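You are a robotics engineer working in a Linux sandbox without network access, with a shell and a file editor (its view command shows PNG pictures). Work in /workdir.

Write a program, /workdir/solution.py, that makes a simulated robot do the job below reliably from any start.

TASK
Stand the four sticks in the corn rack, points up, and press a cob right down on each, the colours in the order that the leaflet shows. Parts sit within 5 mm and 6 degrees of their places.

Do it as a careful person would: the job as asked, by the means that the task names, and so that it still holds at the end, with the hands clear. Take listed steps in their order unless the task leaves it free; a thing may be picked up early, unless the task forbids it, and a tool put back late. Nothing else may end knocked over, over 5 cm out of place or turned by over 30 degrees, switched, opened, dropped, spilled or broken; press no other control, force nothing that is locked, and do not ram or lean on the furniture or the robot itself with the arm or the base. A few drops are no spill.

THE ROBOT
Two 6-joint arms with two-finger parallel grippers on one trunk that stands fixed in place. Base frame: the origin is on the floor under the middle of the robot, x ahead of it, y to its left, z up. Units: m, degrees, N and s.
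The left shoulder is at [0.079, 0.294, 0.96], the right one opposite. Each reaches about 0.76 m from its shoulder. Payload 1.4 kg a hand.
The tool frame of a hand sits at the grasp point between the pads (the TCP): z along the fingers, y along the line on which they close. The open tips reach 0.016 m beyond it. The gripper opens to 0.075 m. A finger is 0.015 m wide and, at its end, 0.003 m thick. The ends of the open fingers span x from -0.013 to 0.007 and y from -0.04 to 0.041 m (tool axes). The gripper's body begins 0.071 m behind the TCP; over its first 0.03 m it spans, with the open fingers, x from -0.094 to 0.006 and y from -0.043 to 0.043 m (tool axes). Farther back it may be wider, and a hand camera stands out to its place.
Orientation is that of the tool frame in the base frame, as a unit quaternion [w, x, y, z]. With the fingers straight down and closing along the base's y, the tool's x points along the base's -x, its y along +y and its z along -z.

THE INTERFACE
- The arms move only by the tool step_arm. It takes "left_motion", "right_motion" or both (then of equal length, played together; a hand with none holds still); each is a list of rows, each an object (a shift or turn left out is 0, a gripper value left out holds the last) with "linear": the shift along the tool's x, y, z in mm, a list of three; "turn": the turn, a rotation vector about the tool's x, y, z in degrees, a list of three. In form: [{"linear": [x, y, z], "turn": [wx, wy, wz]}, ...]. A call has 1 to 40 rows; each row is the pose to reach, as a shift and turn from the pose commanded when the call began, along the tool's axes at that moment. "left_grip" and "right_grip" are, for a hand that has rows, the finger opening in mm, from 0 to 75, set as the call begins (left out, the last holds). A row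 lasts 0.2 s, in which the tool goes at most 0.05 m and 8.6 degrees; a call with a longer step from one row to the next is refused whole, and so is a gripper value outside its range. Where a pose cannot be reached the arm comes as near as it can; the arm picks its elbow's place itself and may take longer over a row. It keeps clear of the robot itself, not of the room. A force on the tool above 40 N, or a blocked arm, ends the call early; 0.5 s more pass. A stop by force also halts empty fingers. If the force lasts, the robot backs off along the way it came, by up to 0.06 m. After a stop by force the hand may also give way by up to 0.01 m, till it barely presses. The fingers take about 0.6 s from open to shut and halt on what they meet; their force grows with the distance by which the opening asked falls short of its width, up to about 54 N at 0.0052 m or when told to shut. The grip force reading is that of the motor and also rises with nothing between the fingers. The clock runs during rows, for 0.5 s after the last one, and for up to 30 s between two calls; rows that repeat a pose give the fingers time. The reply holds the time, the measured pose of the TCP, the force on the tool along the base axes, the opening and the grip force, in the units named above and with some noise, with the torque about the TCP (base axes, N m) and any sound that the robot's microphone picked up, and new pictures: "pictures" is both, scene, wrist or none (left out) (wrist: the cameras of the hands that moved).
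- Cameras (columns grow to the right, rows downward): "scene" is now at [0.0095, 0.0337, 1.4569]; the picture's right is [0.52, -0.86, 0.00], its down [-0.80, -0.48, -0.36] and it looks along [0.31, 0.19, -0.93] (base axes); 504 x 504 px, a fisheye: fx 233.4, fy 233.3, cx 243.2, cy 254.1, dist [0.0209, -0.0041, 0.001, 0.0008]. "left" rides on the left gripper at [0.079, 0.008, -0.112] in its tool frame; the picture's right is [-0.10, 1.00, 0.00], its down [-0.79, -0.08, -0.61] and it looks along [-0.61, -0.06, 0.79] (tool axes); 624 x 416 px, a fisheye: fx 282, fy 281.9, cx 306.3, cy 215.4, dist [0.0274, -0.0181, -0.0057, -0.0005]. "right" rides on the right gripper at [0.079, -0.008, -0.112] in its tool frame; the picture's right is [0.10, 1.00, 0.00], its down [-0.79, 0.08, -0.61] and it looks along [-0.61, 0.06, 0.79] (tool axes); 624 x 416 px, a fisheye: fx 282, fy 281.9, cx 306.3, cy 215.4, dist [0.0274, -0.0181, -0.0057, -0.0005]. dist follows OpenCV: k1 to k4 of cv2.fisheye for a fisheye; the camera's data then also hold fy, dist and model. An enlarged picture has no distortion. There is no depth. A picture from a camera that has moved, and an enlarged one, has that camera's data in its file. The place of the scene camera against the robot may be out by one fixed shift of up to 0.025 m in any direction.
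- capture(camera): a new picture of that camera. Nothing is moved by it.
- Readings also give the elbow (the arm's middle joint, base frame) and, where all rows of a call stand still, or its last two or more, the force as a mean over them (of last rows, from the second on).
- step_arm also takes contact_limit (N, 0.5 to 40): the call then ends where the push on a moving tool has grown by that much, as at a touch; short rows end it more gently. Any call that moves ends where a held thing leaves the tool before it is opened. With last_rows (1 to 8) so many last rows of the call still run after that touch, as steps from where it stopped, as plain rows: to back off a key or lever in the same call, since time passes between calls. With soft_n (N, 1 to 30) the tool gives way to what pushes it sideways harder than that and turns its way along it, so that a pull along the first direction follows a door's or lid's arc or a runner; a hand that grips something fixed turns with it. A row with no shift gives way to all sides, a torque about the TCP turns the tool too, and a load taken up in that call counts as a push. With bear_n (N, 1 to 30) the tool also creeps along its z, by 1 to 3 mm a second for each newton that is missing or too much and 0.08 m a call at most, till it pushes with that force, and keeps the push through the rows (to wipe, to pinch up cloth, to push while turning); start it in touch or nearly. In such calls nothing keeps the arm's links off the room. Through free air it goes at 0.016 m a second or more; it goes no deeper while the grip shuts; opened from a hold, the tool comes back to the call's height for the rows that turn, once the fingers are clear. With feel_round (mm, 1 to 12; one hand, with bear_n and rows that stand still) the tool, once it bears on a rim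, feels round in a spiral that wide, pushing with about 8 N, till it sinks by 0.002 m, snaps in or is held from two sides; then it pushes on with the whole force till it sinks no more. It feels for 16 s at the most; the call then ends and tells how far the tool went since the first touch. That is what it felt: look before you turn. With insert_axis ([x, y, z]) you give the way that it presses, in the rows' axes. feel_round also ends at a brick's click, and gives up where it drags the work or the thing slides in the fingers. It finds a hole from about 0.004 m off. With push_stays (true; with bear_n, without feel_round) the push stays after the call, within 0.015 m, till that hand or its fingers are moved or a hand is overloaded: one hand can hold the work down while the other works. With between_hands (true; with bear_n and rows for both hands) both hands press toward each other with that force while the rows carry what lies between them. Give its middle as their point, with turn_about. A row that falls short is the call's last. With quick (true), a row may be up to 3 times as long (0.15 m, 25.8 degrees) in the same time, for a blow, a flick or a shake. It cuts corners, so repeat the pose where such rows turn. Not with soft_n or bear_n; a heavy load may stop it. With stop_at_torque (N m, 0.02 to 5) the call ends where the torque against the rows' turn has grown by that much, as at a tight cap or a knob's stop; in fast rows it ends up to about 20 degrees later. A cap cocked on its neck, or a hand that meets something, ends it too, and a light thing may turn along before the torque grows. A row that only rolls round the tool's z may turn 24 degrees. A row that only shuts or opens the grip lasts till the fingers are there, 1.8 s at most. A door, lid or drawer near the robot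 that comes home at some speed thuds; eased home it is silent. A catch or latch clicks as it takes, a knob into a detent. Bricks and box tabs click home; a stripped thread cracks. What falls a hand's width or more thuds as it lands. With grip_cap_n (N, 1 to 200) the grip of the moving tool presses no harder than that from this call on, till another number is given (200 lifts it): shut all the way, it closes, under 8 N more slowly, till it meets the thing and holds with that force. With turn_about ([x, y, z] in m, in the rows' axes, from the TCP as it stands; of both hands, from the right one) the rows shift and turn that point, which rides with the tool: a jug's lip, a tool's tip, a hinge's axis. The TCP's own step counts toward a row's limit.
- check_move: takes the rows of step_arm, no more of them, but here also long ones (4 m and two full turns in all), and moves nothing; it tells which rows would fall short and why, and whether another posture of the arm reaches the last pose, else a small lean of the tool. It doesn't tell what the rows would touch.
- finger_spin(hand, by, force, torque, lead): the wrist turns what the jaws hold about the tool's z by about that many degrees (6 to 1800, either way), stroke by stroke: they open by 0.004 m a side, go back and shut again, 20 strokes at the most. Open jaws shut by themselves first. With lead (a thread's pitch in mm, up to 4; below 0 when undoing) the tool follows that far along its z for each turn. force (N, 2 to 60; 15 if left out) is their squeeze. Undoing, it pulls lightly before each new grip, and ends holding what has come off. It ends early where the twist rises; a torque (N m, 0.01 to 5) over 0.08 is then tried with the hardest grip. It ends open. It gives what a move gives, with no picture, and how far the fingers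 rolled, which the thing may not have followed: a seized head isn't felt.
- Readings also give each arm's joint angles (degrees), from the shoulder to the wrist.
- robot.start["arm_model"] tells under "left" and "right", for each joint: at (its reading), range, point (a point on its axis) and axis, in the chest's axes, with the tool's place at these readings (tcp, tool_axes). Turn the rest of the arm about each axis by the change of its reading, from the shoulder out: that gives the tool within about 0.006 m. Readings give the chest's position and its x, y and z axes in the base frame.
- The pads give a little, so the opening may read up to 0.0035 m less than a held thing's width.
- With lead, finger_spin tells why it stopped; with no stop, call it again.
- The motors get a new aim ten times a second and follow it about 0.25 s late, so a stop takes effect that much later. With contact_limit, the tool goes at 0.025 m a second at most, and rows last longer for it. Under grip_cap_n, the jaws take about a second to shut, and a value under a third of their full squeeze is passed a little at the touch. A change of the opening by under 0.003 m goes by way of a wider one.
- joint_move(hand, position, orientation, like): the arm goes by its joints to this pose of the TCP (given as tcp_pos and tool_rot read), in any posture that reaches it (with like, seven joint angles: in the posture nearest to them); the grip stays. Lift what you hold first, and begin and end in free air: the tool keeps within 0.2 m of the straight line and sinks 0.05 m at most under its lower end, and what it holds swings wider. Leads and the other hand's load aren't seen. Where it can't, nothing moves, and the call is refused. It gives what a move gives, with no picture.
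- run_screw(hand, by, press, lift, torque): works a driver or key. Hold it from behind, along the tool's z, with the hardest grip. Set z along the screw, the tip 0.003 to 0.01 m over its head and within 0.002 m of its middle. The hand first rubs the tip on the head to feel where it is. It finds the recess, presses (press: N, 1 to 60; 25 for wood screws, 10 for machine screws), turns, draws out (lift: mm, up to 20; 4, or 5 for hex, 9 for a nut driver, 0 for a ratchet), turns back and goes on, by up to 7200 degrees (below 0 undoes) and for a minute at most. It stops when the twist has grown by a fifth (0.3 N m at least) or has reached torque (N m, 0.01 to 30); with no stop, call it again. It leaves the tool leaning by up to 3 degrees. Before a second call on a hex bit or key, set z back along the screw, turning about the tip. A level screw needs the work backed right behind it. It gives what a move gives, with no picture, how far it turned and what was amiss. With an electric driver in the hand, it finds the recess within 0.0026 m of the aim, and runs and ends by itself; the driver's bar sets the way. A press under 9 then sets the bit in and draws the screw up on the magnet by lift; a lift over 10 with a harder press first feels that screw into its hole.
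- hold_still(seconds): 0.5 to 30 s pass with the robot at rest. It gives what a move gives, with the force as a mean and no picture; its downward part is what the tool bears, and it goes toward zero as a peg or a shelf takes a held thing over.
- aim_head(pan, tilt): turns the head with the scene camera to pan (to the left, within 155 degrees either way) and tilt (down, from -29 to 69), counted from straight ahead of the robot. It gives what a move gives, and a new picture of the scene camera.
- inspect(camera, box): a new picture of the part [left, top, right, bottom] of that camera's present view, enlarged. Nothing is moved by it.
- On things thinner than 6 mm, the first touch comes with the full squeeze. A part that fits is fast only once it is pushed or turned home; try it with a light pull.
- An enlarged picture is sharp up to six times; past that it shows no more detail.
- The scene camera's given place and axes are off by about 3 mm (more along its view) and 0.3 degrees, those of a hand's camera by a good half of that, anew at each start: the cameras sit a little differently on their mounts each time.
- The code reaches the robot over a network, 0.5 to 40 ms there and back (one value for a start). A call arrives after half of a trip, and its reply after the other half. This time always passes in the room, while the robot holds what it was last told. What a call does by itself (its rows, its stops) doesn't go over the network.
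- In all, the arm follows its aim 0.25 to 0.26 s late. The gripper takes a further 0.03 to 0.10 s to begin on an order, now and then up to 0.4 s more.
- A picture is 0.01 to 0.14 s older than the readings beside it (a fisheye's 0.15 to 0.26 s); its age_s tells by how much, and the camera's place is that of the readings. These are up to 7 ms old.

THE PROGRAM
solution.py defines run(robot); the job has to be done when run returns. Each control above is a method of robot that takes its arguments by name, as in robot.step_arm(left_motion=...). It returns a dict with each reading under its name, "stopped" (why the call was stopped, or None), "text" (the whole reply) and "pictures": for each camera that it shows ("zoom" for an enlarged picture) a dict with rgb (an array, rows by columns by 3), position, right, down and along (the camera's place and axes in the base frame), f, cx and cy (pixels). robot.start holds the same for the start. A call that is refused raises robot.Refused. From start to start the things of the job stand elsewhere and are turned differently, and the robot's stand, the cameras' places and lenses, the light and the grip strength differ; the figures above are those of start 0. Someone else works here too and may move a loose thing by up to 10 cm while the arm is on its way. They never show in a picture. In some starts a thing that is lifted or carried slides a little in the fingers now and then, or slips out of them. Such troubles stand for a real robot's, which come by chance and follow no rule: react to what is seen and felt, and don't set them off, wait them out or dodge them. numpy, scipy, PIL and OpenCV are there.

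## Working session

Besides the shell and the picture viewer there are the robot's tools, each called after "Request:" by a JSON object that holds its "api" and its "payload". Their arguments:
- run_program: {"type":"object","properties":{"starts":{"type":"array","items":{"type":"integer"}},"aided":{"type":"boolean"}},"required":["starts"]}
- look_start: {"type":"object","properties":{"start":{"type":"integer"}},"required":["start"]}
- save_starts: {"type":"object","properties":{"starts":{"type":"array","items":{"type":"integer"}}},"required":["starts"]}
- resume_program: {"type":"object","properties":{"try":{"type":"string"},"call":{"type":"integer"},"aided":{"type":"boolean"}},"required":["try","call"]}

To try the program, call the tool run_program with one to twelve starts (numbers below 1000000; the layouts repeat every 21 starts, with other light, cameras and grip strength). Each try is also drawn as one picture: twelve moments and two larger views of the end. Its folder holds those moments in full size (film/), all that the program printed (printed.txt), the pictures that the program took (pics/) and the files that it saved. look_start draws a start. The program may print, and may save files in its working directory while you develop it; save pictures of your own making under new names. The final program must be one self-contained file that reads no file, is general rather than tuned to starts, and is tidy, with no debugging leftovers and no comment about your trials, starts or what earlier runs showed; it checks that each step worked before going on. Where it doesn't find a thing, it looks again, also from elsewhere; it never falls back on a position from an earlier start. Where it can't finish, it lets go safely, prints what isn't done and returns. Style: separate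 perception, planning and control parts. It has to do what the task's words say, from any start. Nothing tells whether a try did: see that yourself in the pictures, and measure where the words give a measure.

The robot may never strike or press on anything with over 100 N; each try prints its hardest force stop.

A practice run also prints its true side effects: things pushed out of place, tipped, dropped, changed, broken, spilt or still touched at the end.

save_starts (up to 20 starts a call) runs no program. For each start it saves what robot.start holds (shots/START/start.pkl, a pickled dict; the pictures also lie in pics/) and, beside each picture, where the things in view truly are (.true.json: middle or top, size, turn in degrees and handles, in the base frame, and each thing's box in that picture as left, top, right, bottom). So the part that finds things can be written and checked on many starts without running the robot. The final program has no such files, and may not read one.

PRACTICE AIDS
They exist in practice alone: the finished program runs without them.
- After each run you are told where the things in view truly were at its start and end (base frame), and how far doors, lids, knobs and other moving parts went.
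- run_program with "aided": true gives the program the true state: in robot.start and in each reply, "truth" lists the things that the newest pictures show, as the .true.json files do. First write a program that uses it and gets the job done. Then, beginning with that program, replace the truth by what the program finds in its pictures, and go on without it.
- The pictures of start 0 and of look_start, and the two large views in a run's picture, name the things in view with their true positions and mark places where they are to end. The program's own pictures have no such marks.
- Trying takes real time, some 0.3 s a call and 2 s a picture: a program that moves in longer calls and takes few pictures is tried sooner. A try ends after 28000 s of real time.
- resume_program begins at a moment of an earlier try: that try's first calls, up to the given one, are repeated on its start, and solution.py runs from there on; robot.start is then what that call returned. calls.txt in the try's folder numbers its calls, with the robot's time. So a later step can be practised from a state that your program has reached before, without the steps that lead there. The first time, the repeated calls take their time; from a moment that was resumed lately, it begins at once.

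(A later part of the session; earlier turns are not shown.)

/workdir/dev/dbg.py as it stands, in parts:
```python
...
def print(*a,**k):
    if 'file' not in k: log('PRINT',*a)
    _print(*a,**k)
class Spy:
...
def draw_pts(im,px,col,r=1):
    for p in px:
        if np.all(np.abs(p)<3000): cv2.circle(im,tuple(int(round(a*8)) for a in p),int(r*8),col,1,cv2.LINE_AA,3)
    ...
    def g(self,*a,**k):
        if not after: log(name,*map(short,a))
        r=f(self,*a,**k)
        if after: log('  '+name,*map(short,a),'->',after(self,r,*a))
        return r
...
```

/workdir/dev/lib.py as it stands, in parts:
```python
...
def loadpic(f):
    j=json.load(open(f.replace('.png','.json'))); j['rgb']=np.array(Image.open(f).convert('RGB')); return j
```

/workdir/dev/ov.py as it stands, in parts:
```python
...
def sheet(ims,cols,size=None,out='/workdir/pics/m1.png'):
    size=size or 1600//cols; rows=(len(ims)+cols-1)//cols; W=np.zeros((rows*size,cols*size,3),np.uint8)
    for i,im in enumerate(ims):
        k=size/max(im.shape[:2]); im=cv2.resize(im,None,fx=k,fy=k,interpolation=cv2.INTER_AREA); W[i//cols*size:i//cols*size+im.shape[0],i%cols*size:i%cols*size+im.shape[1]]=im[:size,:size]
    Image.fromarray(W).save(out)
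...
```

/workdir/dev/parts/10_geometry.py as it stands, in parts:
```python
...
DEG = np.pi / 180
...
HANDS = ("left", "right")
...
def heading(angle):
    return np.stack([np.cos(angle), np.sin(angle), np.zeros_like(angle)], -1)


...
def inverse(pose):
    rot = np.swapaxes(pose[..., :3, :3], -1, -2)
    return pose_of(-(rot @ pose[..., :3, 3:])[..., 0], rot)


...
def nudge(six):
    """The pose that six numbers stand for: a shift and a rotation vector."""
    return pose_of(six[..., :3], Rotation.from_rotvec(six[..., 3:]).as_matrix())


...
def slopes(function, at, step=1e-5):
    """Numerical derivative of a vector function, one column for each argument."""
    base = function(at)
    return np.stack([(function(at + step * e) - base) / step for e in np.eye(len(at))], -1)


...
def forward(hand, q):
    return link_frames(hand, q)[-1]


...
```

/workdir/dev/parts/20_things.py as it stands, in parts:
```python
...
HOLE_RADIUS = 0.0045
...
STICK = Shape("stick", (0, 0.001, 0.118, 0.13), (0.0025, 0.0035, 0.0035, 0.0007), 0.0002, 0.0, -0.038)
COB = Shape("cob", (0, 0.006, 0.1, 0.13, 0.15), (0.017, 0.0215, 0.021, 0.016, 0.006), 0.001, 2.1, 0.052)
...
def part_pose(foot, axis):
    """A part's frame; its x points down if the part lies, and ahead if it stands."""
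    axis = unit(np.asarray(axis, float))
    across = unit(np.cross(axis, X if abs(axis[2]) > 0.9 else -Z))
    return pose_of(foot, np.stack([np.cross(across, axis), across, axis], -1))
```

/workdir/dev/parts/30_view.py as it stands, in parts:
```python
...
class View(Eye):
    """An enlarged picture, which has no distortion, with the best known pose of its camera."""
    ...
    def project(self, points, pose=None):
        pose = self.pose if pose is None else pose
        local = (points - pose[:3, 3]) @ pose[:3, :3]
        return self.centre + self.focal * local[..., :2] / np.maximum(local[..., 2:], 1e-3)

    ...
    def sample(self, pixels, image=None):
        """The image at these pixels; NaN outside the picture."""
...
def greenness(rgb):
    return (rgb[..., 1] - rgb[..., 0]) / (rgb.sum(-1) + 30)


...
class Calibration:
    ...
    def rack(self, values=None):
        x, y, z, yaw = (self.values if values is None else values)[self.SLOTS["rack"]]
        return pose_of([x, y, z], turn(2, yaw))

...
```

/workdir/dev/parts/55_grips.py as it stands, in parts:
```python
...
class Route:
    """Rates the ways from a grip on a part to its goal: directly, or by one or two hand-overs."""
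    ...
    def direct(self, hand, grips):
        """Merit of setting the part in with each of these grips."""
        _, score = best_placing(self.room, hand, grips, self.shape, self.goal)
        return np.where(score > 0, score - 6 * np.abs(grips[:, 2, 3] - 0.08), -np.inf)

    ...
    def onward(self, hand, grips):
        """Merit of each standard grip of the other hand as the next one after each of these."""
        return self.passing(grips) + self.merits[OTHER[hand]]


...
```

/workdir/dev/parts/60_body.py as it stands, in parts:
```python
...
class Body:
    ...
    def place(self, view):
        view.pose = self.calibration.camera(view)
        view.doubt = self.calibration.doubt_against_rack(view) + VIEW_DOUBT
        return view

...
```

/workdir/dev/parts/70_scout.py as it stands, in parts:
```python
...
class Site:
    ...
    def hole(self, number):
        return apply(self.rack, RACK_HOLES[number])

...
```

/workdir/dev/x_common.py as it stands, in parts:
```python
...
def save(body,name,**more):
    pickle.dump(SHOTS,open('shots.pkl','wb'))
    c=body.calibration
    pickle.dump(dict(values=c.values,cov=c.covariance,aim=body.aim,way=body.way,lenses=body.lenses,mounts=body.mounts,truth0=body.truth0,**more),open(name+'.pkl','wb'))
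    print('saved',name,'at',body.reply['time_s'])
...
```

```bash
cd /workdir/dev; cat lib.py ov.py | head -80; cat parts/40_parts.py
```

```text
import glob,pickle,time,json,sys,os
from PIL import Image
for f in sorted(glob.glob('/workdir/dev/parts/*.py')): exec(compile(open(f).read(),f,'exec'))
np.set_printoptions(precision=2,suppress=True,linewidth=200)
def loadpic(f):
    j=json.load(open(f.replace('.png','.json'))); j['rgb']=np.array(Image.open(f).convert('RGB')); return j
exec(open('/workdir/dev/lib.py').read())
def mkview(s):
    v=View(s['camera'],s['pic'],s['joints']); v.pose=s['pose']; v.doubt=s['doubt']; return v
def draw_pts(im,px,col,r=1):
    for p in px:
        if np.all(np.abs(p)<3000): cv2.circle(im,tuple(int(round(a*8)) for a in p),int(r*8),col,1,cv2.LINE_AA,3)
def sheet(ims,cols,size=None,out='/workdir/pics/m1.png'):
    size=size or 1600//cols; rows=(len(ims)+cols-1)//cols; W=np.zeros((rows*size,cols*size,3),np.uint8)
    for i,im in enumerate(ims):
        k=size/max(im.shape[:2]); im=cv2.resize(im,None,fx=k,fy=k,interpolation=cv2.INTER_AREA); W[i//cols*size:i//cols*size+im.shape[0],i%cols*size:i%cols*size+im.shape[1]]=im[:size,:size]
    Image.fromarray(W).save(out)
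def show_fit(fit,v,label=''):
    view=fit.views[v]; im=view.raw.astype(np.uint8).copy()
    for g,G in enumerate(fit.guesses):
        c0=inverse(G.part.pose)@view.pose; draw_pts(im,view.project(outline(view,G.part.shape,c0,60)[0],c0),(0,128,255),0.7)
        c=fit.camera(v,g); draw_pts(im,view.project(outline(view,G.part.shape,c,120)[0],c),(255,0,255),0.7)
        S=fit.silhouettes.get((v,g))
        if S: draw_pts(im,S.marks.pixels,(0,255,0),0.5)
        label+=' %.2f'%fit.agreement(g,v)
    cv2.putText(im,label,(5,25),0,0.8,(0,255,255),2); return im
# ======================================================================================
# Perception: sticks and cobs
# ======================================================================================

TONE_STEP = np.array([0.08, 0.08, 0.3])     # a clear difference in the two tints and in brightness
NO_SPIN = np.array([1, 1, 1, 1, 1, 0])      # a part looks the same however it is spun


def tones(rgb, blur):
    """Two tints and the brightness, all as logarithms."""
    logs = cv2.GaussianBlur(np.log(rgb + 10), (0, 0), blur)
    return np.stack([logs[..., 0] - logs[..., 1], logs[..., 2] - logs[..., 1], logs.mean(-1)], -1)


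def likeness(tone, colour):
    tint = np.array(TINTS[colour])
    return np.exp(-0.5 * np.sum(((tone[..., :2] - tint[:2]) / tint[2:]) ** 2, -1))


def edge_merit(inside, outside, colour):
    """From 0 to 1: how much these tones look like the edge of a thing of that colour."""
    contrast = np.sum(((inside - outside) / TONE_STEP) ** 2, -1)
    return likeness(inside, colour) ** 0.4 * contrast / (contrast + 2) * (1 - 0.5 * likeness(outside, colour))


def edges_merit(image, pixels, outward, colour):
    """The same for pixels of a picture of tones, with the step from each to just outside."""
    limit = np.array(image.shape[1::-1]) - 1
    sides = [np.clip(np.rint(pixels + side * outward), 0, limit).astype(int) for side in (-1, 1)]
    return edge_merit(*(image[side[..., 1], side[..., 0]] for side in sides), colour)


def seek(merit, doubt):
    """Random search for the move of highest merit, among moves with about the given covariance."""
    root, size = np.linalg.cholesky(doubt), len(doubt)
    random = np.random.default_rng(3)
    tries = np.r_[np.zeros((1, size)), random.normal(0, 1.5, (1500, size))]
    for spread in (0.7, 0.45, 0.3, 0.2, 0.12, 0.07, 0.04, 0.0):
        merits = merit(tries @ root.T) - 0.004 * np.sum(tries ** 2, 1)
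        best = tries[np.argsort(-merits)[:20]]
        jitter = random.normal(0, spread, (400, size)) * random.uniform(0.3, 1, (400, 1))
        tries = np.r_[best, np.repeat(best, 20, 0) + jitter]
    return root @ best[0], merits.max()


def outline(view, shape, camera, count=240):
    """Points of a shape's outline, as seen by a camera posed in its frame, and their outward normals."""
    ring = heading(np.linspace(0, 2 * np.pi, 48, endpoint=False))
    rings = np.concatenate([radius * ring + height * Z for height, radius in zip(shape.heights, shape.radii)])
    pixels = view.project(rings, camera)
    hull = cv2.convexHull(pixels.astype(np.float32), returnPoints=False)[:, 0]
    hull = np.append(hull, hull[0])
    run = np.r_[0, np.cumsum(np.linalg.norm(np.diff(rings[hull], axis=0), axis=1))]
    places = np.linspace(0, run[-1], count, endpoint=False)
    points = np.stack([np.interp(places, run, column) for column in rings[hull].T], -1)
    sides = np.diff(pixels[hull], axis=0)[np.searchsorted(run, places, "right") - 1]
    normals = unit(sides[:, ::-1] * [1, -1])
    if shape is COB and camera[2, 3] < 0:       # the cut face is in view, and the colour ends at its near rim
        rim = points[:, 2] < 1e-6
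        toward, down = unit(camera[:3, 3] * [1, 1, 0]), unit(np.diff(view.project(np.outer([0.01, 0], Z), camera), axis=0)[0])
        points[rim] -= 2 * np.outer(points[rim] @ toward, toward)
        normals[rim] = 2 * np.outer(normals[rim] @ down, down) - normals[rim]
    return points, normals


def pose_doubt(shift, swivel, pivot):
    """Covariance of a part's pose that may shift, and swivel about a point on its axis."""
    lever = np.eye(6)
    lever[0, 4], lever[1, 3] = -pivot, pivot
    spread = np.r_[np.broadcast_to(shift, 3), np.broadcast_to(swivel, 2), 1e-3]
    return lever @ np.diag(spread ** 2) @ lever.T


def held_doubt(seat, looseness):
    """Covariance of the pose of a part that may have slid and swung between the pads."""
    spread = np.array([0.004, 0.002, 0.004, 1.2 * DEG, 4 * DEG, 1.2 * DEG]) * looseness ** np.array([1, 0.4, 1, 0.4, 1, 0.4])
    moves = slopes(lambda six: difference(seat, nudge(six) @ seat), np.zeros(6)) * spread
    return moves @ moves.T


@dataclass
class Guess:
    """A part to look for, the doubt of its pose, and the hand that carries it, if one does."""
    part: Part
    doubt: np.ndarray
    carrier: str = None


class Silhouette:
    """One part in one view. `visible` tells which of some points in the part's frame are not hidden."""

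    END_WEIGHT = {STICK: 2.0, COB: 0.6}

    def __init__(self, view, part, visible):
        self.view, self.part, self.visible = view, part, visible
        self.scale = view.focal / np.linalg.norm(part.middle - view.eye)        # pixels for a metre
        self.inset = min(0.45 * part.shape.radius, 0.0035) * self.scale
        self.marks, self.support, self.merit = None, 0.0, 0.0

    def at_ends(self, points):
        return (points[:, 2] < 0.0012) | (points[:, 2] > self.part.shape.length - 0.009)

    def trace(self, camera, count):
        points, normals = outline(self.view, self.part.shape, camera, count)
        pixels = self.view.project(points, camera)
        inside = np.all((pixels > 3) & (pixels < np.array(self.view.raw.shape[1::-1]) - 4), 1)
        keep = inside & self.visible(points)
        return points[keep], pixels[keep], normals[keep]

    def search(self, camera, doubt):
        """The camera's pose in the part's frame that lays the outline best on edges of the part's colour."""
        points, _, normals = self.trace(camera, 240)
        if len(points) < 25:
            return camera
        keep = self.at_ends(points) | (np.arange(len(points)) % 3 == 0)
        points, normals = points[keep], normals[keep]
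        weights = np.where(self.at_ends(points), self.END_WEIGHT[self.part.shape], 1.0)
        image = tones(self.view.raw, max(0.45 * self.inset, 0.8))

        def merit(moves):
            pixels = self.view.project(apply(nudge(moves * NO_SPIN), points), camera)
            return edges_merit(image, pixels, self.inset * normals, self.part.colour) @ weights / weights.sum()

        move, self.merit = seek(merit, doubt)
        return inverse(nudge(move * NO_SPIN)) @ camera

    def mark(self, camera, reach):
        """Find the edges within so many insets of the outline."""
        points, pixels, normals = self.trace(camera, 240)
        self.marks, self.support = None, 0.0
        if len(points) < 25:
            return
        blur = max(0.8, self.part.shape.roughness * self.scale)
        reach = max(reach * self.inset, 2.0) + blur
        steps = np.linspace(-reach, reach, 25)
        tone = self.view.sample(pixels[:, None] + steps[:, None] * normals[:, None], tones(self.view.raw, blur))
        inside, outside = tone[:, :4].mean(1), tone[:, -4:].mean(1)
        level = np.sum(tone * ((inside - outside) / TONE_STEP ** 2)[:, None], -1)
        offsets, _ = peaks(level[:, :-2] - level[:, 2:], steps[1:-1])
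        merit = np.nan_to_num(edge_merit(inside, outside, self.part.colour))
        good = np.isfinite(offsets) & (merit > 0.12)
        self.support = good.mean()
        if good.sum() >= 15:
            self.error = 0.4 + self.part.shape.roughness * self.scale
            weights = np.sqrt(merit[good]) / self.error / 2
            self.marks = Marks(points[good], pixels[good] + offsets[good, None] * normals[good], normals[good], weights)

    def residuals(self, camera, swelling):
        """Robust misses of the marks; the whole outline may look swollen or shrunk by a little."""
        misses = (self.marks.misses(self.view, camera) + swelling * 0.6 * self.error) / (1.5 * self.error)
        return np.sign(misses) * np.sqrt(np.log1p(misses ** 2)) * 1.5 * self.error * self.marks.weights

    def agreement(self, camera):
        """The share of the outline that should be seen and is."""
        if self.marks is None:
            return 0.0
        return self.support * np.mean(np.abs(self.marks.misses(self.view, camera)) < 2.5 * self.error)


class Fit:
    """Poses of some parts and of the cameras that see them, fitted together to the parts' outlines.

    `hidden(view, part, points)` tells which points in the room something else hides from a view.
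    `anchors` has for some views, by their number, marks of points whose place in the room is known.
    """

    LEAST_SUPPORT = 0.4

    def __init__(self, views, guesses, hidden, anchors=None):
        self.views, self.guesses, self.anchors = views, guesses, anchors or {}
        self.roots = [np.linalg.cholesky(item.doubt) for item in guesses + views]
        self.pairs = list(itertools.product(range(len(views)), range(len(guesses))))
        self.state = np.zeros(6 * len(self.roots) + len(self.pairs))       # in standard deviations
        self.covariance = np.eye(len(self.state))
        self.silhouettes = {}
        if self.anchors:
            self.solve()
        for v, g in self.pairs:
            view, part = views[v], guesses[g].part
            silhouette = Silhouette(view, part, lambda points, view=view, part=part:
                                    ~hidden(view, part, apply(part.pose, points)))
            start = self.camera(v, g)
            doubt = self.doubt_of(lambda state: difference(inverse(start), inverse(self.camera(v, g, state))))
            doubt += np.diag(np.r_[np.full(3, 0.0005), np.full(3, 0.003)] ** 2)
            silhouette.mark(silhouette.search(start, doubt), 1.0)
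            if silhouette.marks is not None and silhouette.support > self.LEAST_SUPPORT:
                self.silhouettes[v, g] = silhouette
                self.solve(wide=True)
        for reach in (0.9, 0.7):
            for (v, g), silhouette in list(self.silhouettes.items()):
                silhouette.mark(self.camera(v, g), reach)
                if silhouette.marks is None:
                    del self.silhouettes[v, g]
            self.solve()

    def moved(self, k, state):
        return nudge(self.roots[k] @ (self.state if state is None else state)[6 * k:6 * k + 6])

    def view_pose(self, v, state=None):
        return self.views[v].pose @ self.moved(len(self.guesses) + v, state)

    def part_pose(self, g, state=None):
        pose = self.guesses[g].part.pose @ self.moved(g, state)
        for v, view in enumerate(self.views):
            if view.camera == self.guesses[g].carrier:
                return self.view_pose(v, state) @ inverse(view.pose) @ pose
        return pose

    def camera(self, v, g, state=None):
        return inverse(self.part_pose(g, state)) @ self.view_pose(v, state)

    def as_seen(self, v, pose):
        """Where a fitted pose lies for the arm that carries a view's camera, going by that arm's readings."""
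        return self.views[v].pose @ inverse(self.view_pose(v)) @ pose

    def doubt_of(self, function):
        """Covariance of some function of the fitted state."""
        moves = slopes(function, self.state)
        return moves @ self.covariance @ moves.T

    def solve(self, wide=False):
        swellings = 6 * len(self.roots)

        def residuals(state, loose=False):
            rows = [state] + [marks.misses(self.views[v], self.view_pose(v, state)) * marks.weights
                              for v, marks in self.anchors.items()]
            for (v, g), silhouette in self.silhouettes.items():
                camera = self.camera(v, g, state)
                rows.append(silhouette.marks.misses(silhouette.view, camera) * silhouette.marks.weights if loose
                            else silhouette.residuals(camera, state[swellings + self.pairs.index((v, g))]))
            return np.concatenate(rows)

        if wide:
            self.state = least_squares(residuals, self.state, args=(True,), max_nfev=4).x
        result = least_squares(residuals, self.state, max_nfev=8)
        self.state, self.covariance = result.x, np.linalg.inv(result.jac.T @ result.jac)

    def agreement(self, g, v=None):
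        """How much of a part's outline is found in one view, or in the best one."""
        return max([silhouette.agreement(self.camera(*pair)) for pair, silhouette in self.silhouettes.items()
                    if pair[1] == g and v in (None, pair[0])], default=0.0)
```

```bash
cd /workdir/dev; cat > ld.py <<'E'
exec(open('/workdir/dev/ov.py').read())
import types,copyreg
_m=sys.modules['sol']=types.ModuleType('sol')
def _shape(n): return STICK if n=='stick' else COB
for _c in [c for c in list(globals().values()) if isinstance(c,type)]+[_shape]: setattr(_m,_c.__name__,_c)
def loadfit(run,n): return pickle.load(open(glob.glob('/workdir/runs/%s*/fit%03d.pkl'%(run,n))[0],'rb'))
E
cat > t1.py <<'E'
exec(open('ld.py').read())
for n in (3,6,7,8,11,13,17,18,19,20,21,22,23,24,25):
    views,guesses,anchors,J,room=loadfit('017',n)
    print(n,[ (h[0],np.round(J[h][0]/DEG,1).tolist()) for h in HANDS], np.round(views[0].joints/DEG,1))
job,c=pickle.load(open('/workdir/runs/017_start7/state_wood1.pkl','rb'))
print(job.body.calibration.values[:36].reshape(2,18)/DEG)
E
python3 t1.py
```

```text
3 [('l', [32.5, -7.8, 15.8, 76.5, -0.2, 7.4]), ('r', [32.5, 34.6, 2.8, 46.7, -1.2, 15.3])] [32.7 34.1  2.6 43.8 -2.3 18.8]
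6 [('l', [-7.9, 19.9, 30.2, -21.8, 1.6, -1.0]), ('r', [28.9, 54.7, -23.1, 11.0, 45.2, -25.9])] [ -7.7  19.8  30.3 -24.8   0.   -1.3]
7 [('l', [-8.0, 21.5, 28.8, -22.1, 1.9, -0.7]), ('r', [29.0, 54.8, -23.1, 11.0, 45.2, -25.9])] [ -7.8  21.4  28.8 -25.1   0.3  -1. ]
8 [('l', [-8.3, 21.6, 29.9, -23.2, 2.2, -0.9]), ('r', [56.6, 28.1, 19.9, -18.4, -18.7, 13.2])] [ -8.1  21.5  30.  -26.2   0.6  -1.2]
11 [('l', [-57.9, 66.9, -54.1, 75.9, 5.5, 104.8]), ('r', [-0.4, -15.2, 22.4, 77.5, 0.0, -0.3])] [-57.7  66.6 -54.1  73.4   3.9 104.5]
13 [('l', [-27.1, 39.6, -31.8, 64.3, -22.2, 10.0]), ('r', [63.6, 49.5, 3.2, 17.3, -64.3, -92.3])] [ 63.9  49.1   3.   14.3 -65.7 -88.8]
17 [('l', [-38.9, 0.7, 51.7, -36.2, 6.9, -14.4]), ('r', [21.0, 45.9, -23.0, 43.7, 53.1, 0.5])] [ 21.2  45.5 -23.3  40.6  52.1   4. ]
18 [('l', [20.5, 51.4, -22.8, 71.4, -63.1, 90.3]), ('r', [41.9, 66.8, -50.7, 18.7, 1.6, -1.5])] [ 42.1  66.5 -51.   15.4   0.4   2. ]
19 [('l', [20.4, 51.5, -23.0, 71.4, -63.1, 90.3]), ('r', [42.1, 72.8, -64.6, 27.3, 1.4, -1.4])] [ 42.3  72.5 -64.8  24.    0.2   2.1]
20 [('l', [20.3, 51.6, -23.1, 71.4, -63.1, 90.3]), ('r', [41.6, 10.5, 73.9, -51.9, 1.7, -1.6])] [ 41.8   9.9  73.9 -55.2   0.5   1.9]
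21 [('l', [20.3, 51.7, -23.3, 71.4, -63.2, 90.3]), ('r', [41.9, 74.9, -65.0, 27.6, 1.5, -1.2])] [ 42.1  74.6 -65.4  24.4   0.3   2.3]
22 [('l', [-17.6, 3.0, 57.5, -24.0, 2.2, -3.7]), ('r', [42.0, 70.2, -53.9, 18.8, 1.4, -1.7])] [ 42.2  69.9 -54.3  15.6   0.2   1.8]
23 [('l', [7.4, 18.8, 38.0, -7.0, -42.4, 30.5]), ('r', [41.9, 69.0, -51.4, 16.9, 1.7, -1.3])] [ 42.2  68.7 -51.7  13.6   0.5   2.2]
24 [('l', [-58.6, 7.0, 43.8, 15.2, 49.8, -75.6]), ('r', [42.0, 67.8, -51.3, 17.2, 1.3, -1.6])] [ 42.2  67.5 -51.6  13.9   0.1   1.9]
25 [('l', [-41.1, 2.6, 61.3, -30.9, 39.8, -21.1]), ('r', [42.0, 65.9, -47.6, 13.7, 1.3, -1.3])] [ 42.2  65.6 -47.9  10.4   0.2   2.2]
[[-0.22 -0.22 -0.42  2.55  1.58  0.26  0.    0.04  0.07  0.26  0.23  0.   -0.03 -0.03 -0.08 -0.23  0.09  0.09]
 [-0.22  0.73 -0.17  2.86  1.16 -3.53  0.   -0.03  0.07  0.31  0.37  0.    0.01 -0.11 -0.02 -0.11  0.05  0.  ]]
```

```bash
cd /workdir/dev; cat > t1.py <<'E'
exec(open('ld.py').read())
job,c=pickle.load(open('/workdir/runs/017_start7/state_wood1.pkl','rb'))
site=job.site; print(site.sides, site.leaflet[:3,3], [str(p)+str(p.middle) for p in site.lying])
goal=part_pose(site.hole(1)+STICK.seat*Z,Z)
route=Route(site.room(),STICK,goal)
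hs=route.grips[:,2,3]; le=np.arcsin(-route.grips[:,2,2])/DEG
for h in HANDS:
    d=route.direct(h,route.grips); print(h)
    for H in np.unique(hs.round(3)): print('  ',H,[(int(round(l)),round(float(x),2),round(float(m),2)) for l,x,m in zip(le[np.abs(hs-H)<1e-4],d[np.abs(hs-H)<1e-4],route.merits[h][np.abs(hs-H)<1e-4]) if x>-9])
for n in (11,13,15,17):
    views,guesses,anchors,J,room=loadfit('017',n); h=views[0].camera
    seat=inverse(forward(h,J[h][0]))@guesses[0].part.pose; g=inverse(seat)
    print(n,h,g[:3,3]*1000,np.arcsin(-g[2,2])/DEG,route.direct(h,g[None]),route.onward(h,g[None]).max())
E
python3 t1.py
```

```text
(np.float64(-0.35000000000000003), 0.6) [ 0.7  -0.16  0.74] ['white cob[0.39 0.11 0.77]', 'stick[ 0.42 -0.15  0.76]', 'stick[ 0.41 -0.11  0.75]', 'stick[ 0.43 -0.18  0.76]', 'yellow cob[0.39 0.19 0.76]', 'purple cob[0.39 0.34 0.76]', 'red cob[0.39 0.26 0.76]']
left
   0.018 []
   0.033 []
   0.048 []
   0.063 [(28, 0.31, 0.31), (36, 0.73, 0.73)]
   0.078 [(22, 0.37, 0.37), (28, 0.99, 0.99), (36, 0.99, 0.99)]
   0.088 [(22, 0.95, 0.95), (28, 0.95, 0.95), (36, 0.95, 0.95)]
   0.098 [(16, 0.58, 0.58), (22, 0.82, 0.82), (28, 0.89, 0.89), (36, 0.89, 0.89)]
   0.108 [(8, -0.06, -0.06), (16, 0.83, 0.83), (22, 0.83, 0.83), (28, 0.83, 0.83), (36, 0.83, 0.83)]
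right
   0.018 []
   0.033 []
   0.048 []
   0.063 [(28, 0.31, 0.31), (36, 0.9, 0.9)]
   0.078 [(22, 0.37, 0.37), (28, 0.99, 0.99), (36, 0.99, 0.99)]
   0.088 [(16, 0.02, 0.02), (22, 0.95, 0.95), (28, 0.95, 0.95), (36, 0.67, 0.67)]
   0.098 [(16, 0.58, 0.58), (22, 0.89, 0.89), (28, 0.89, 0.89), (36, 0.21, 0.21)]
   0.108 [(8, -0.05, -0.05), (16, 0.83, 0.83), (22, 0.83, 0.83), (28, 0.83, 0.83)]
11 left [-3.22  1.19 46.74] -5.927852178817799 [-inf] 0.46199999999999997
13 right [ 0.57 -1.21 77.97] 36.08884881329902 [0.78] -0.132
15 left [-0.71 -0.8  17.64] -31.905076356496163 [-inf] 0.46199999999999997
17 right [-0.47 -1.5  75.55] 36.26472822607787 [0.82] -0.132
```

```bash
cd /workdir/dev; cat > t2.py <<'E'
exec(open('ld.py').read())
ims=[np.array(Image.open('/workdir/runs/017_start7/fit%03d.jpg'%n)) for n in (6,7,18,22)]
W=max(i.shape[1] for i in ims); Image.fromarray(np.concatenate([np.pad(i,((0,0),(0,W-i.shape[1]),(0,0))) for i in ims],0)).resize((W*3//4,sum(i.shape[0] for i in ims)*3//4)).save('/workdir/pics/m1.png')
E
python3 t2.py
```

```text
(no output)
```

View /workdir/pics/m1.png

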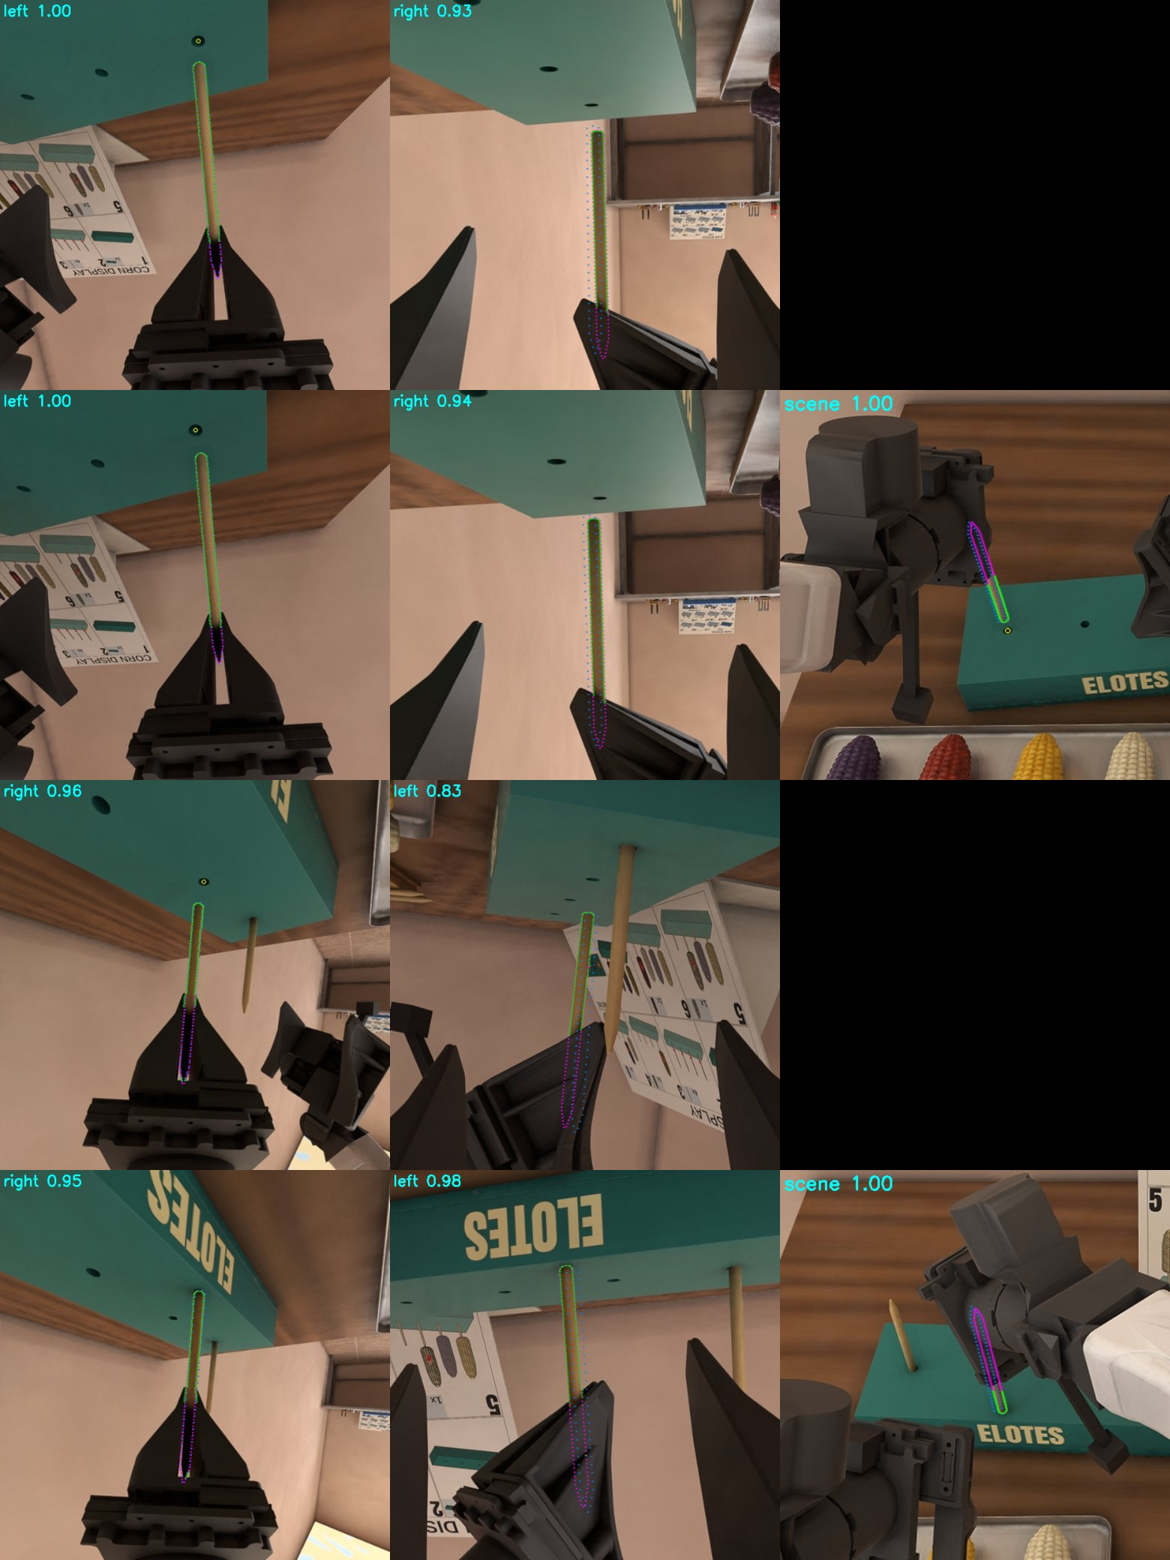

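```bash
cd /workdir/dev; cat parts/45_table.py; ls /workdir/runs/017_start7/pics | head -8; cat layouts.py | head -30
```

```text
# ======================================================================================
# Perception: what lies on the table, and the leaflet
# ======================================================================================

def flattened(view, image, frame, count, step):
    """The image as it falls on a frame's xy plane, in a square of count pixels around its origin."""
    corners = np.array([[0, 0], [count, 0], [count, count], [0, count]], np.float32)
    pixels = view.project(apply(frame, np.c_[(corners - count / 2) * step, np.zeros(4)]))
    mapping = cv2.getPerspectiveTransform(corners, pixels.astype(np.float32))
    return cv2.warpPerspective(image.astype(np.float32), mapping, (count, count), flags=cv2.WARP_INVERSE_MAP | 1)


def evidence(view, colour, scale):
    """From 0 to 1 for each pixel: how much it looks like a part of this colour, at so many pixels for a metre.

    The pale ones need more than their tint: a stick is a bright line, and the white cob has kernels.
    """
    tone = tones(view.raw, max((0.0006 if colour == "wood" else 0.002) * scale, 0.6))
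    like = likeness(tone, colour)
    if colour == "wood":
        disc = cv2.getStructuringElement(cv2.MORPH_ELLIPSE, (int(0.006 * scale) * 2 + 1,) * 2)
        return like * np.clip(cv2.morphologyEx(tone[..., 2], cv2.MORPH_TOPHAT, disc) / 0.3, 0, 1)
    if colour == "white":
        fine = tones(view.raw, max(0.0008 * scale, 0.7))[..., 2]
        dy, dx = (slope * 0.001 * scale for slope in np.gradient(fine))
        xx, xy, yy = (cv2.GaussianBlur(product, (0, 0), 0.003 * scale) for product in (dx * dx, dx * dy, dy * dy))
        grain = np.sqrt(np.maximum((xx + yy) / 2 - np.hypot((xx - yy) / 2, xy), 0))
        return like * np.clip(grain / 0.008 - 0.5, 0, 1)
    return like


def spot_parts(view, colour, around, radius):
    """Parts of one colour that seem to lie near a point and at its height; they may be the wrong way round."""
    shape = shape_of(colour)
    step = min(shape.radius / 2.5, 0.003)
    count = int((2 * radius + shape.length) / step)
    length, width, aside = (round(size / step) for size in (0.48 * shape.length, 1.3 * shape.radius, 2 * shape.radius))
    image = evidence(view, colour, view.focal / np.linalg.norm(around - view.eye))
    found = []
    for angle in np.arange(0, 180, 3 if shape is STICK else 6) * DEG:
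        frame = pose_of(around, turn(2, angle))
        half = cv2.blur(flattened(view, image, frame, count, step), (length, width))
        half = np.maximum(half - np.maximum(np.roll(half, aside, 0), np.roll(half, -aside, 0)), 0)
        score = np.sqrt(np.roll(half, length // 2, 1) * np.roll(half, -length // 2, 1))
        for row, column in np.argwhere((score > 0.38) & (score == cv2.dilate(score, np.ones((aside, length))))):
            middle = apply(frame, np.array([column - count / 2, row - count / 2, 0]) * step)
            found.append((score[row, column], middle, angle))
    parts = []
    for score, middle, angle in sorted(found, key=lambda item: -item[0]):
        if np.linalg.norm(middle - around) < radius and all(distance_to_part(middle, part) > shape.radius for part in parts):
            parts.append(Part(shape, part_pose(middle - shape.length / 2 * heading(angle), heading(angle)), colour))
    return parts


def confirm_part(view, spotted, hidden):
    """A spotted part, the right way round and fitted to its outline; None if the outline isn't there."""
    shape = spotted.shape
    doubt = pose_doubt([0.008, 0.003, 0.008], [4 * DEG, 3 * DEG], shape.length / 2)
    ways = [spotted, replace(spotted, pose=part_pose(spotted.at(shape.length), -spotted.axis))]
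    fit = max((Fit([view], [Guess(part, doubt)], hidden) for part in ways),
              key=lambda fit: sum(silhouette.merit for silhouette in fit.silhouettes.values()))
    if fit.agreement(0) < (0.82 if shape is STICK else 0.68):
        return None
    pose = fit.as_seen(0, fit.part_pose(0))
    return replace(spotted, pose=part_pose(pose[:3, 3], pose[:3, 2]))


def right_edge(view, inside):
    """The y at which the table ends, going to the right from a point on it."""
    ahead, aside = np.meshgrid(np.linspace(-0.12, 0.05, 20), np.arange(-0.3, -0.7, -0.005))
    pixels = view.project(np.stack([inside[0] + ahead, aside, np.full_like(aside, inside[2])], -1))
    brown = np.nan_to_num(view.sample(pixels, likeness(tones(view.raw, 1.0), "table")))
    return aside[np.argmin(np.append((brown > 0.3).mean(1)[:-1] > 0.25, False)), 0]


def find_leaflet(view, rack):
    """Pose of the leaflet, found by the racks printed on it and fitted to its edges; or None."""
    real = np.zeros(view.raw.shape[:2], np.uint8)
    cv2.fillConvexPoly(real, cv2.convexHull(np.round(view.project(apply(rack, RACK_CORNERS))).astype(np.int32)), 1)
    real = cv2.dilate(real, np.ones((9, 9)))
    printed = np.argwhere(cv2.erode((greenness(view.rgb) > 0.025) * (1 - real), np.ones((3, 3))))[:, ::-1]
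    if len(printed) < 100:
        return None
    middle = np.array([0, 0.4 * LEAFLET_SIZE[1], 0])
    seen = view.on_level(np.percentile(printed, [3, 97], axis=0).mean(0), rack[2, 3] + middle[1] * np.sin(LEAFLET_SLOPE))
    following = np.roll(LEAFLET_CORNERS, -1, 0)
    points = np.linspace(LEAFLET_CORNERS, following, 32, axis=1)[:, 1:-1].reshape(-1, 3)
    outward = np.repeat(unit(np.cross(following - LEAFLET_CORNERS, Z)), 30, 0)
    image = tones(view.raw, 0.8)

    def sheets(moves):
        rot = turn(2, moves[..., 2] - np.pi / 2) @ turn(0, LEAFLET_SLOPE)
        return pose_of(seen + moves * [1, 1, 0], rot) @ pose_of(-middle)

    def merit(moves):
        pixels, beyond = (view.project(apply(sheets(moves), p)) for p in (points, points + 0.005 * outward))
        return edges_merit(image, pixels, beyond - pixels, "paper").mean(1)

    move, best = seek(merit, np.diag([0.025, 0.025, 12 * DEG]) ** 2)
    return sheets(move) if best > 0.25 else None


def read_order(view, leaflet):
    """The colours, from left to right, in the leaflet's drawing of the rack from above; or None."""
    green = cv2.morphologyEx((greenness(view.rgb) > 0.04).astype(np.uint8), cv2.MORPH_CLOSE, np.ones((3, 3)))
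    contours, family = cv2.findContours(green, cv2.RETR_CCOMP, cv2.CHAIN_APPROX_NONE)
    tone = tones(view.raw, 0.8)
    tints = np.array([TINTS[colour] for colour in COB_COLOURS])
    for k, drawing in enumerate(contours):
        discs = [cv2.minEnclosingCircle(hole) for hole, (*_, parent) in zip(contours, family[0])
                 if parent == k and cv2.contourArea(hole) > max(0.015 * cv2.contourArea(drawing), 20)]
        if len(discs) != len(COB_COLOURS):
            continue
        discs.sort(key=lambda disc: view.rays(disc[0]) @ leaflet[:3, 0])
        spread = heading(np.arange(40) * 2.4)[:, :2] * np.sqrt(np.linspace(0, 0.4, 40))[:, None]
        seen = np.array([view.sample(middle + radius * spread, tone)[:, :2].mean(0) for middle, radius in discs])
        costs = np.sum(((seen[:, None] - tints[:, :2]) / tints[:, 2:]) ** 2, -1)
        ranked = sorted((costs[range(len(discs)), order].sum(), order) for order in itertools.permutations(range(len(discs))))
        if ranked[1][0] > ranked[0][0] + 6:
            return [COB_COLOURS[k] for k in ranked[0][1]]
    return None
000_left.json
000_left.png
000_right.json
000_right.png
000_scene.json
000_scene.png
004_scene.json
004_scene.png
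import json,numpy as np
def layout(s):
    T={}
    for k in (s,s+21,s+42):
        for c in ['scene','left','right']:
            try: L=json.load(open(f'/workdir/shots/{k}/pics/000_{c}.true.json'))['things']
            except: continue
            for t in L: T[(t['name'],tuple(t['centre']))]=t
    o={'sticks':[],'cobs':{}}
    for t in T.values():
        y=np.radians(t['yaw']); c=np.array(t['centre'])
        if t['name']=='corn rack': o['rack']=(c,y); o['holes']=[np.array([c[0]+k*np.cos(y),c[1]+k*np.sin(y),0.785]) for k in (-.105,-.035,.035,.105)]
        elif t['name']=='corn stick': o['sticks'].append((c,y+np.pi/2))
        elif 'corn cob' in t['name']: o['cobs'][t['name'].split()[0]]=(c,y+np.pi/2)
    o['sticks'].sort(key=lambda a:-a[0][1])
    return o
```

```bash
cd /workdir/dev; cat > t2.py <<'E'
exec(open('ld.py').read())
P=loadpic('/workdir/runs/017_start7/pics/005_scene.png') if os.path.exists('/workdir/runs/017_start7/pics/005_scene.png') else None
print(sorted(os.listdir('/workdir/runs/017_start7/pics'))[6:14])
f=sorted(glob.glob('/workdir/runs/017_start7/pics/*zoom*.png'))[0]; P=loadpic(f); v=View('scene',P,None)
job,c=pickle.load(open('/workdir/runs/017_start7/state_wood1.pkl','rb')); job.body.place(v)
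im=P['rgb'].copy(); inside=job.site.rack[:3,3]
ahead, aside = np.meshgrid(np.linspace(-0.12, 0.05, 20), np.arange(-0.3, -0.7, -0.02))
draw_pts(im,v.project(np.stack([inside[0] + ahead, aside, np.full_like(aside, inside[2])], -1).reshape(-1,3)),(0,255,0),0.5)
ims=[im]
for n,k in ((6,1),(7,1),(18,1),(8,1),(6,0),(7,2)):
    views,guesses,anchors,J,room=loadfit('017',n); view=views[k]; hole=job.site.hole(0 if n<10 else 1)
    rim = view.project(hole + HOLE_RADIUS * heading(np.linspace(0, 2 * np.pi, 24))).astype(np.float32)
    ground = cv2.morphologyEx(view.rgb, cv2.MORPH_CLOSE, np.ones((int(np.ptp(rim, axis=0).max()) + 4,) * 2))
    dark = (view.rgb[..., 1] < 0.62 * ground[..., 1]) & (greenness(ground) > 0.07)
    _, _, stats, middles = cv2.connectedComponentsWithStats(dark.astype(np.uint8))
    moves = slopes(lambda six: view.project(hole, view.pose @ nudge(six)), np.zeros(6))
    misses = middles - view.project(hole)
    s = np.sum(misses @ np.linalg.inv(moves @ view.doubt @ moves.T) * misses, 1); b=s.argmin()
    print(n,k,s[b],misses[b],stats[b],cv2.contourArea(rim),np.ptp(rim,axis=0),greenness(view.sample(view.project(hole)+[0,10.])))
    c=view.project(hole).astype(int); im=cv2.resize(view.raw.astype(np.uint8),None,fx=5,fy=5,interpolation=cv2.INTER_NEAREST); draw_pts(im,rim*5+2,(255,0,255)); ims.append(im[max(c[1]*5-200,0):c[1]*5+200,c[0]*5-200:c[0]*5+200])
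sheet(ims,4)
E
python3 t2.py
```

```text
['004_scene.json', '004_scene.png', '005_zoom.json', '005_zoom.png', '006_zoom.json', '006_zoom.png', '007_zoom.json', '007_zoom.png']Traceback (most recent call last):
  File "/workdir/dev/t2.py", line 19, in <module>
    print(n,k,s[b],misses[b],stats[b],cv2.contourArea(rim),np.ptp(rim,axis=0),greenness(view.sample(view.project(hole)+[0,10.])))
                                                                                        ~~~~~~~~~~~^^^^^^^^^^^^^^^^^^^^^^^^^^^^
  File "/workdir/dev/parts/30_view.py", line 61, in sample
    return np.stack([self.sample(pixels, image[..., k]) for k in range(3)], -1)
                     ~~~~~~~~~~~^^^^^^^^^^^^^^^^^^^^^^^
  File "/workdir/dev/parts/30_view.py", line 60, in sample
    return ndimage.map_coordinates(image, where, order=1, cval=np.nan)
           ~~~~~~~~~~~~~~~~~~~~~~~^^^^^^^^^^^^^^^^^^^^^^^^^^^^^^^^^^^^
    raise RuntimeError('input and output rank must be > 0')
RuntimeError: input and output rank must be > 0
```

View /workdir/pics/m1.png

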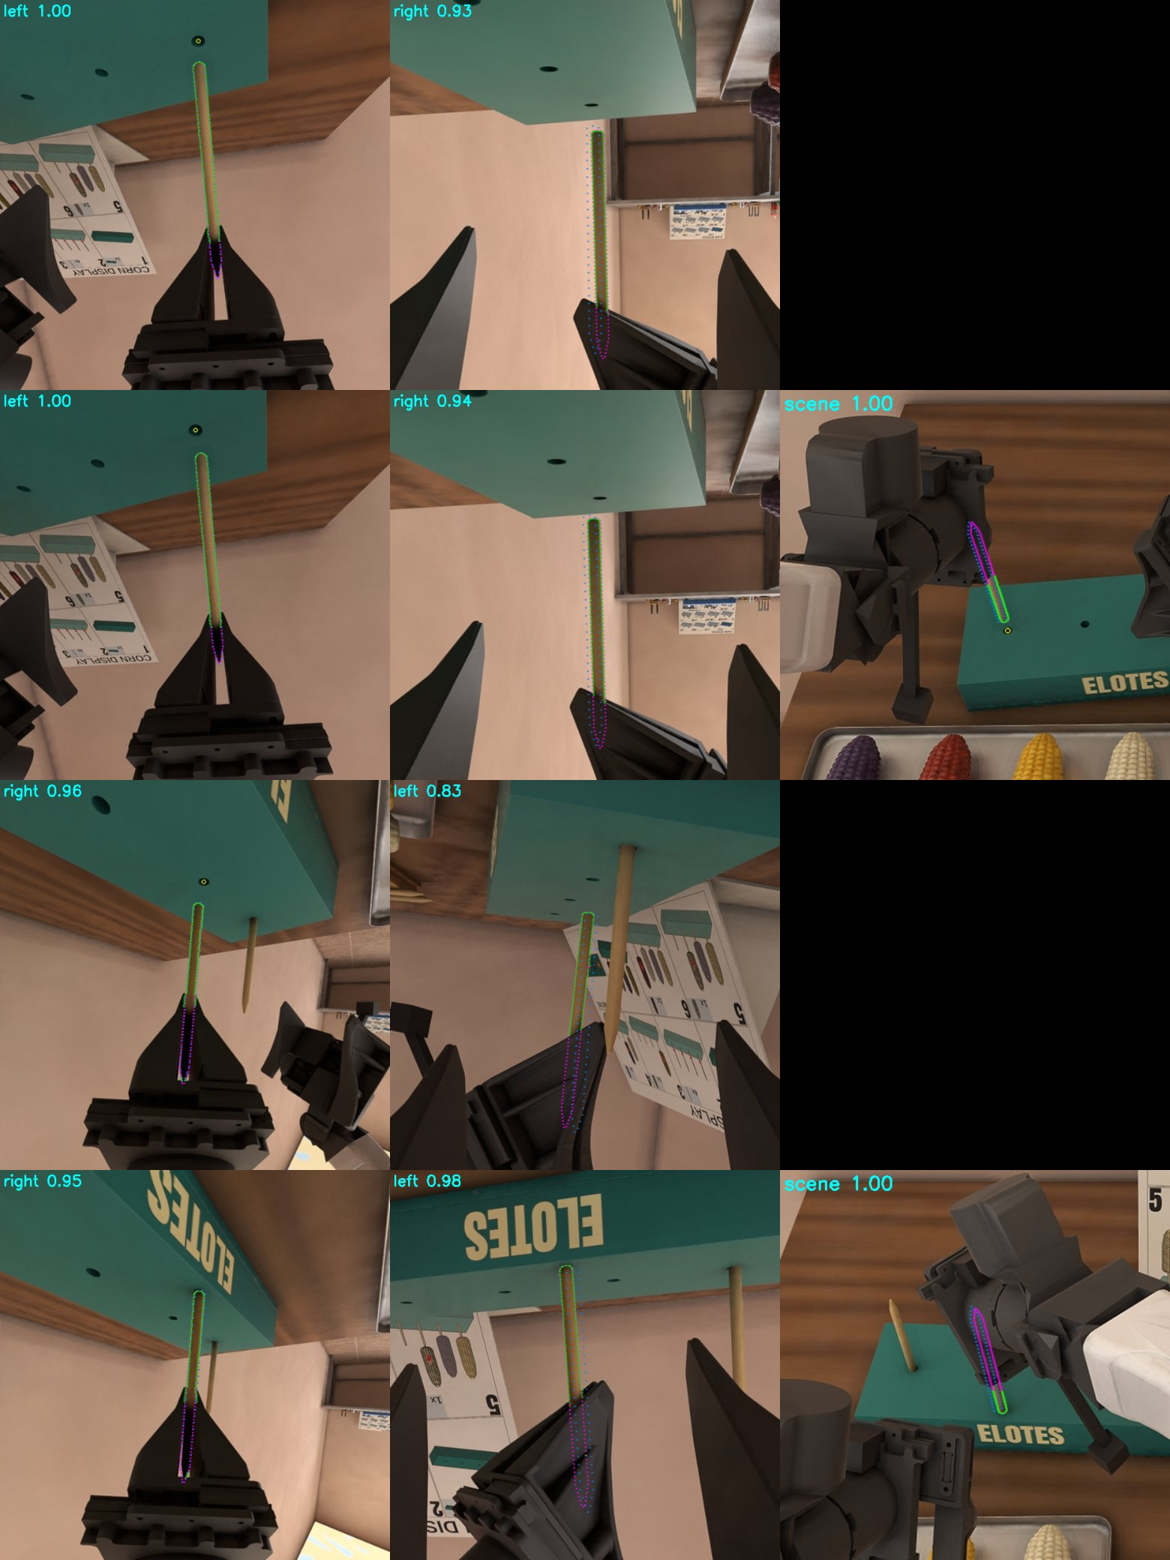

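```bash
cd /workdir/dev; sed -i 's/greenness(view.sample(view.project(hole)+\[0,10.\]))/greenness(view.sample(view.project(hole[None])+[[14,0.]]))/' t2.py; python3 t2.py
```

```text
['004_scene.json', '004_scene.png', '005_zoom.json', '005_zoom.png', '006_zoom.json', '006_zoom.png', '007_zoom.json', '007_zoom.png']
6 1 40.737900631004536 [-56.91 -48.85] [240 106  29   9 205] 127.94062583334744 [26.25  6.27] [0.06]
7 1 41.05596903905938 [-57.74 -49.72] [252 110  30   9 211] 131.1738582572434 [26.56  6.35] [0.06]
18 1 0.4686683453279416 [-6.59  2.95] [314 157  19   4  61] 113.94966400787234 [25.12  6.17] [0.09]
8 1 0.30621232388995373 [3.55 6.28] [319 164  22   7 120] 176.9264425863512 [27.53  8.37] [0.1]
6 0 1.0692828060406203 [ 8.92 -4.89] [307  57  21  17 285] 383.49534072488314 [24.09 20.43] [0.25]
7 2 0.0013782308338345045 [-0.08  0.29] [289 307  11   8  75] 100.95283432258293 [12.87 10.2 ] [0.18]
```

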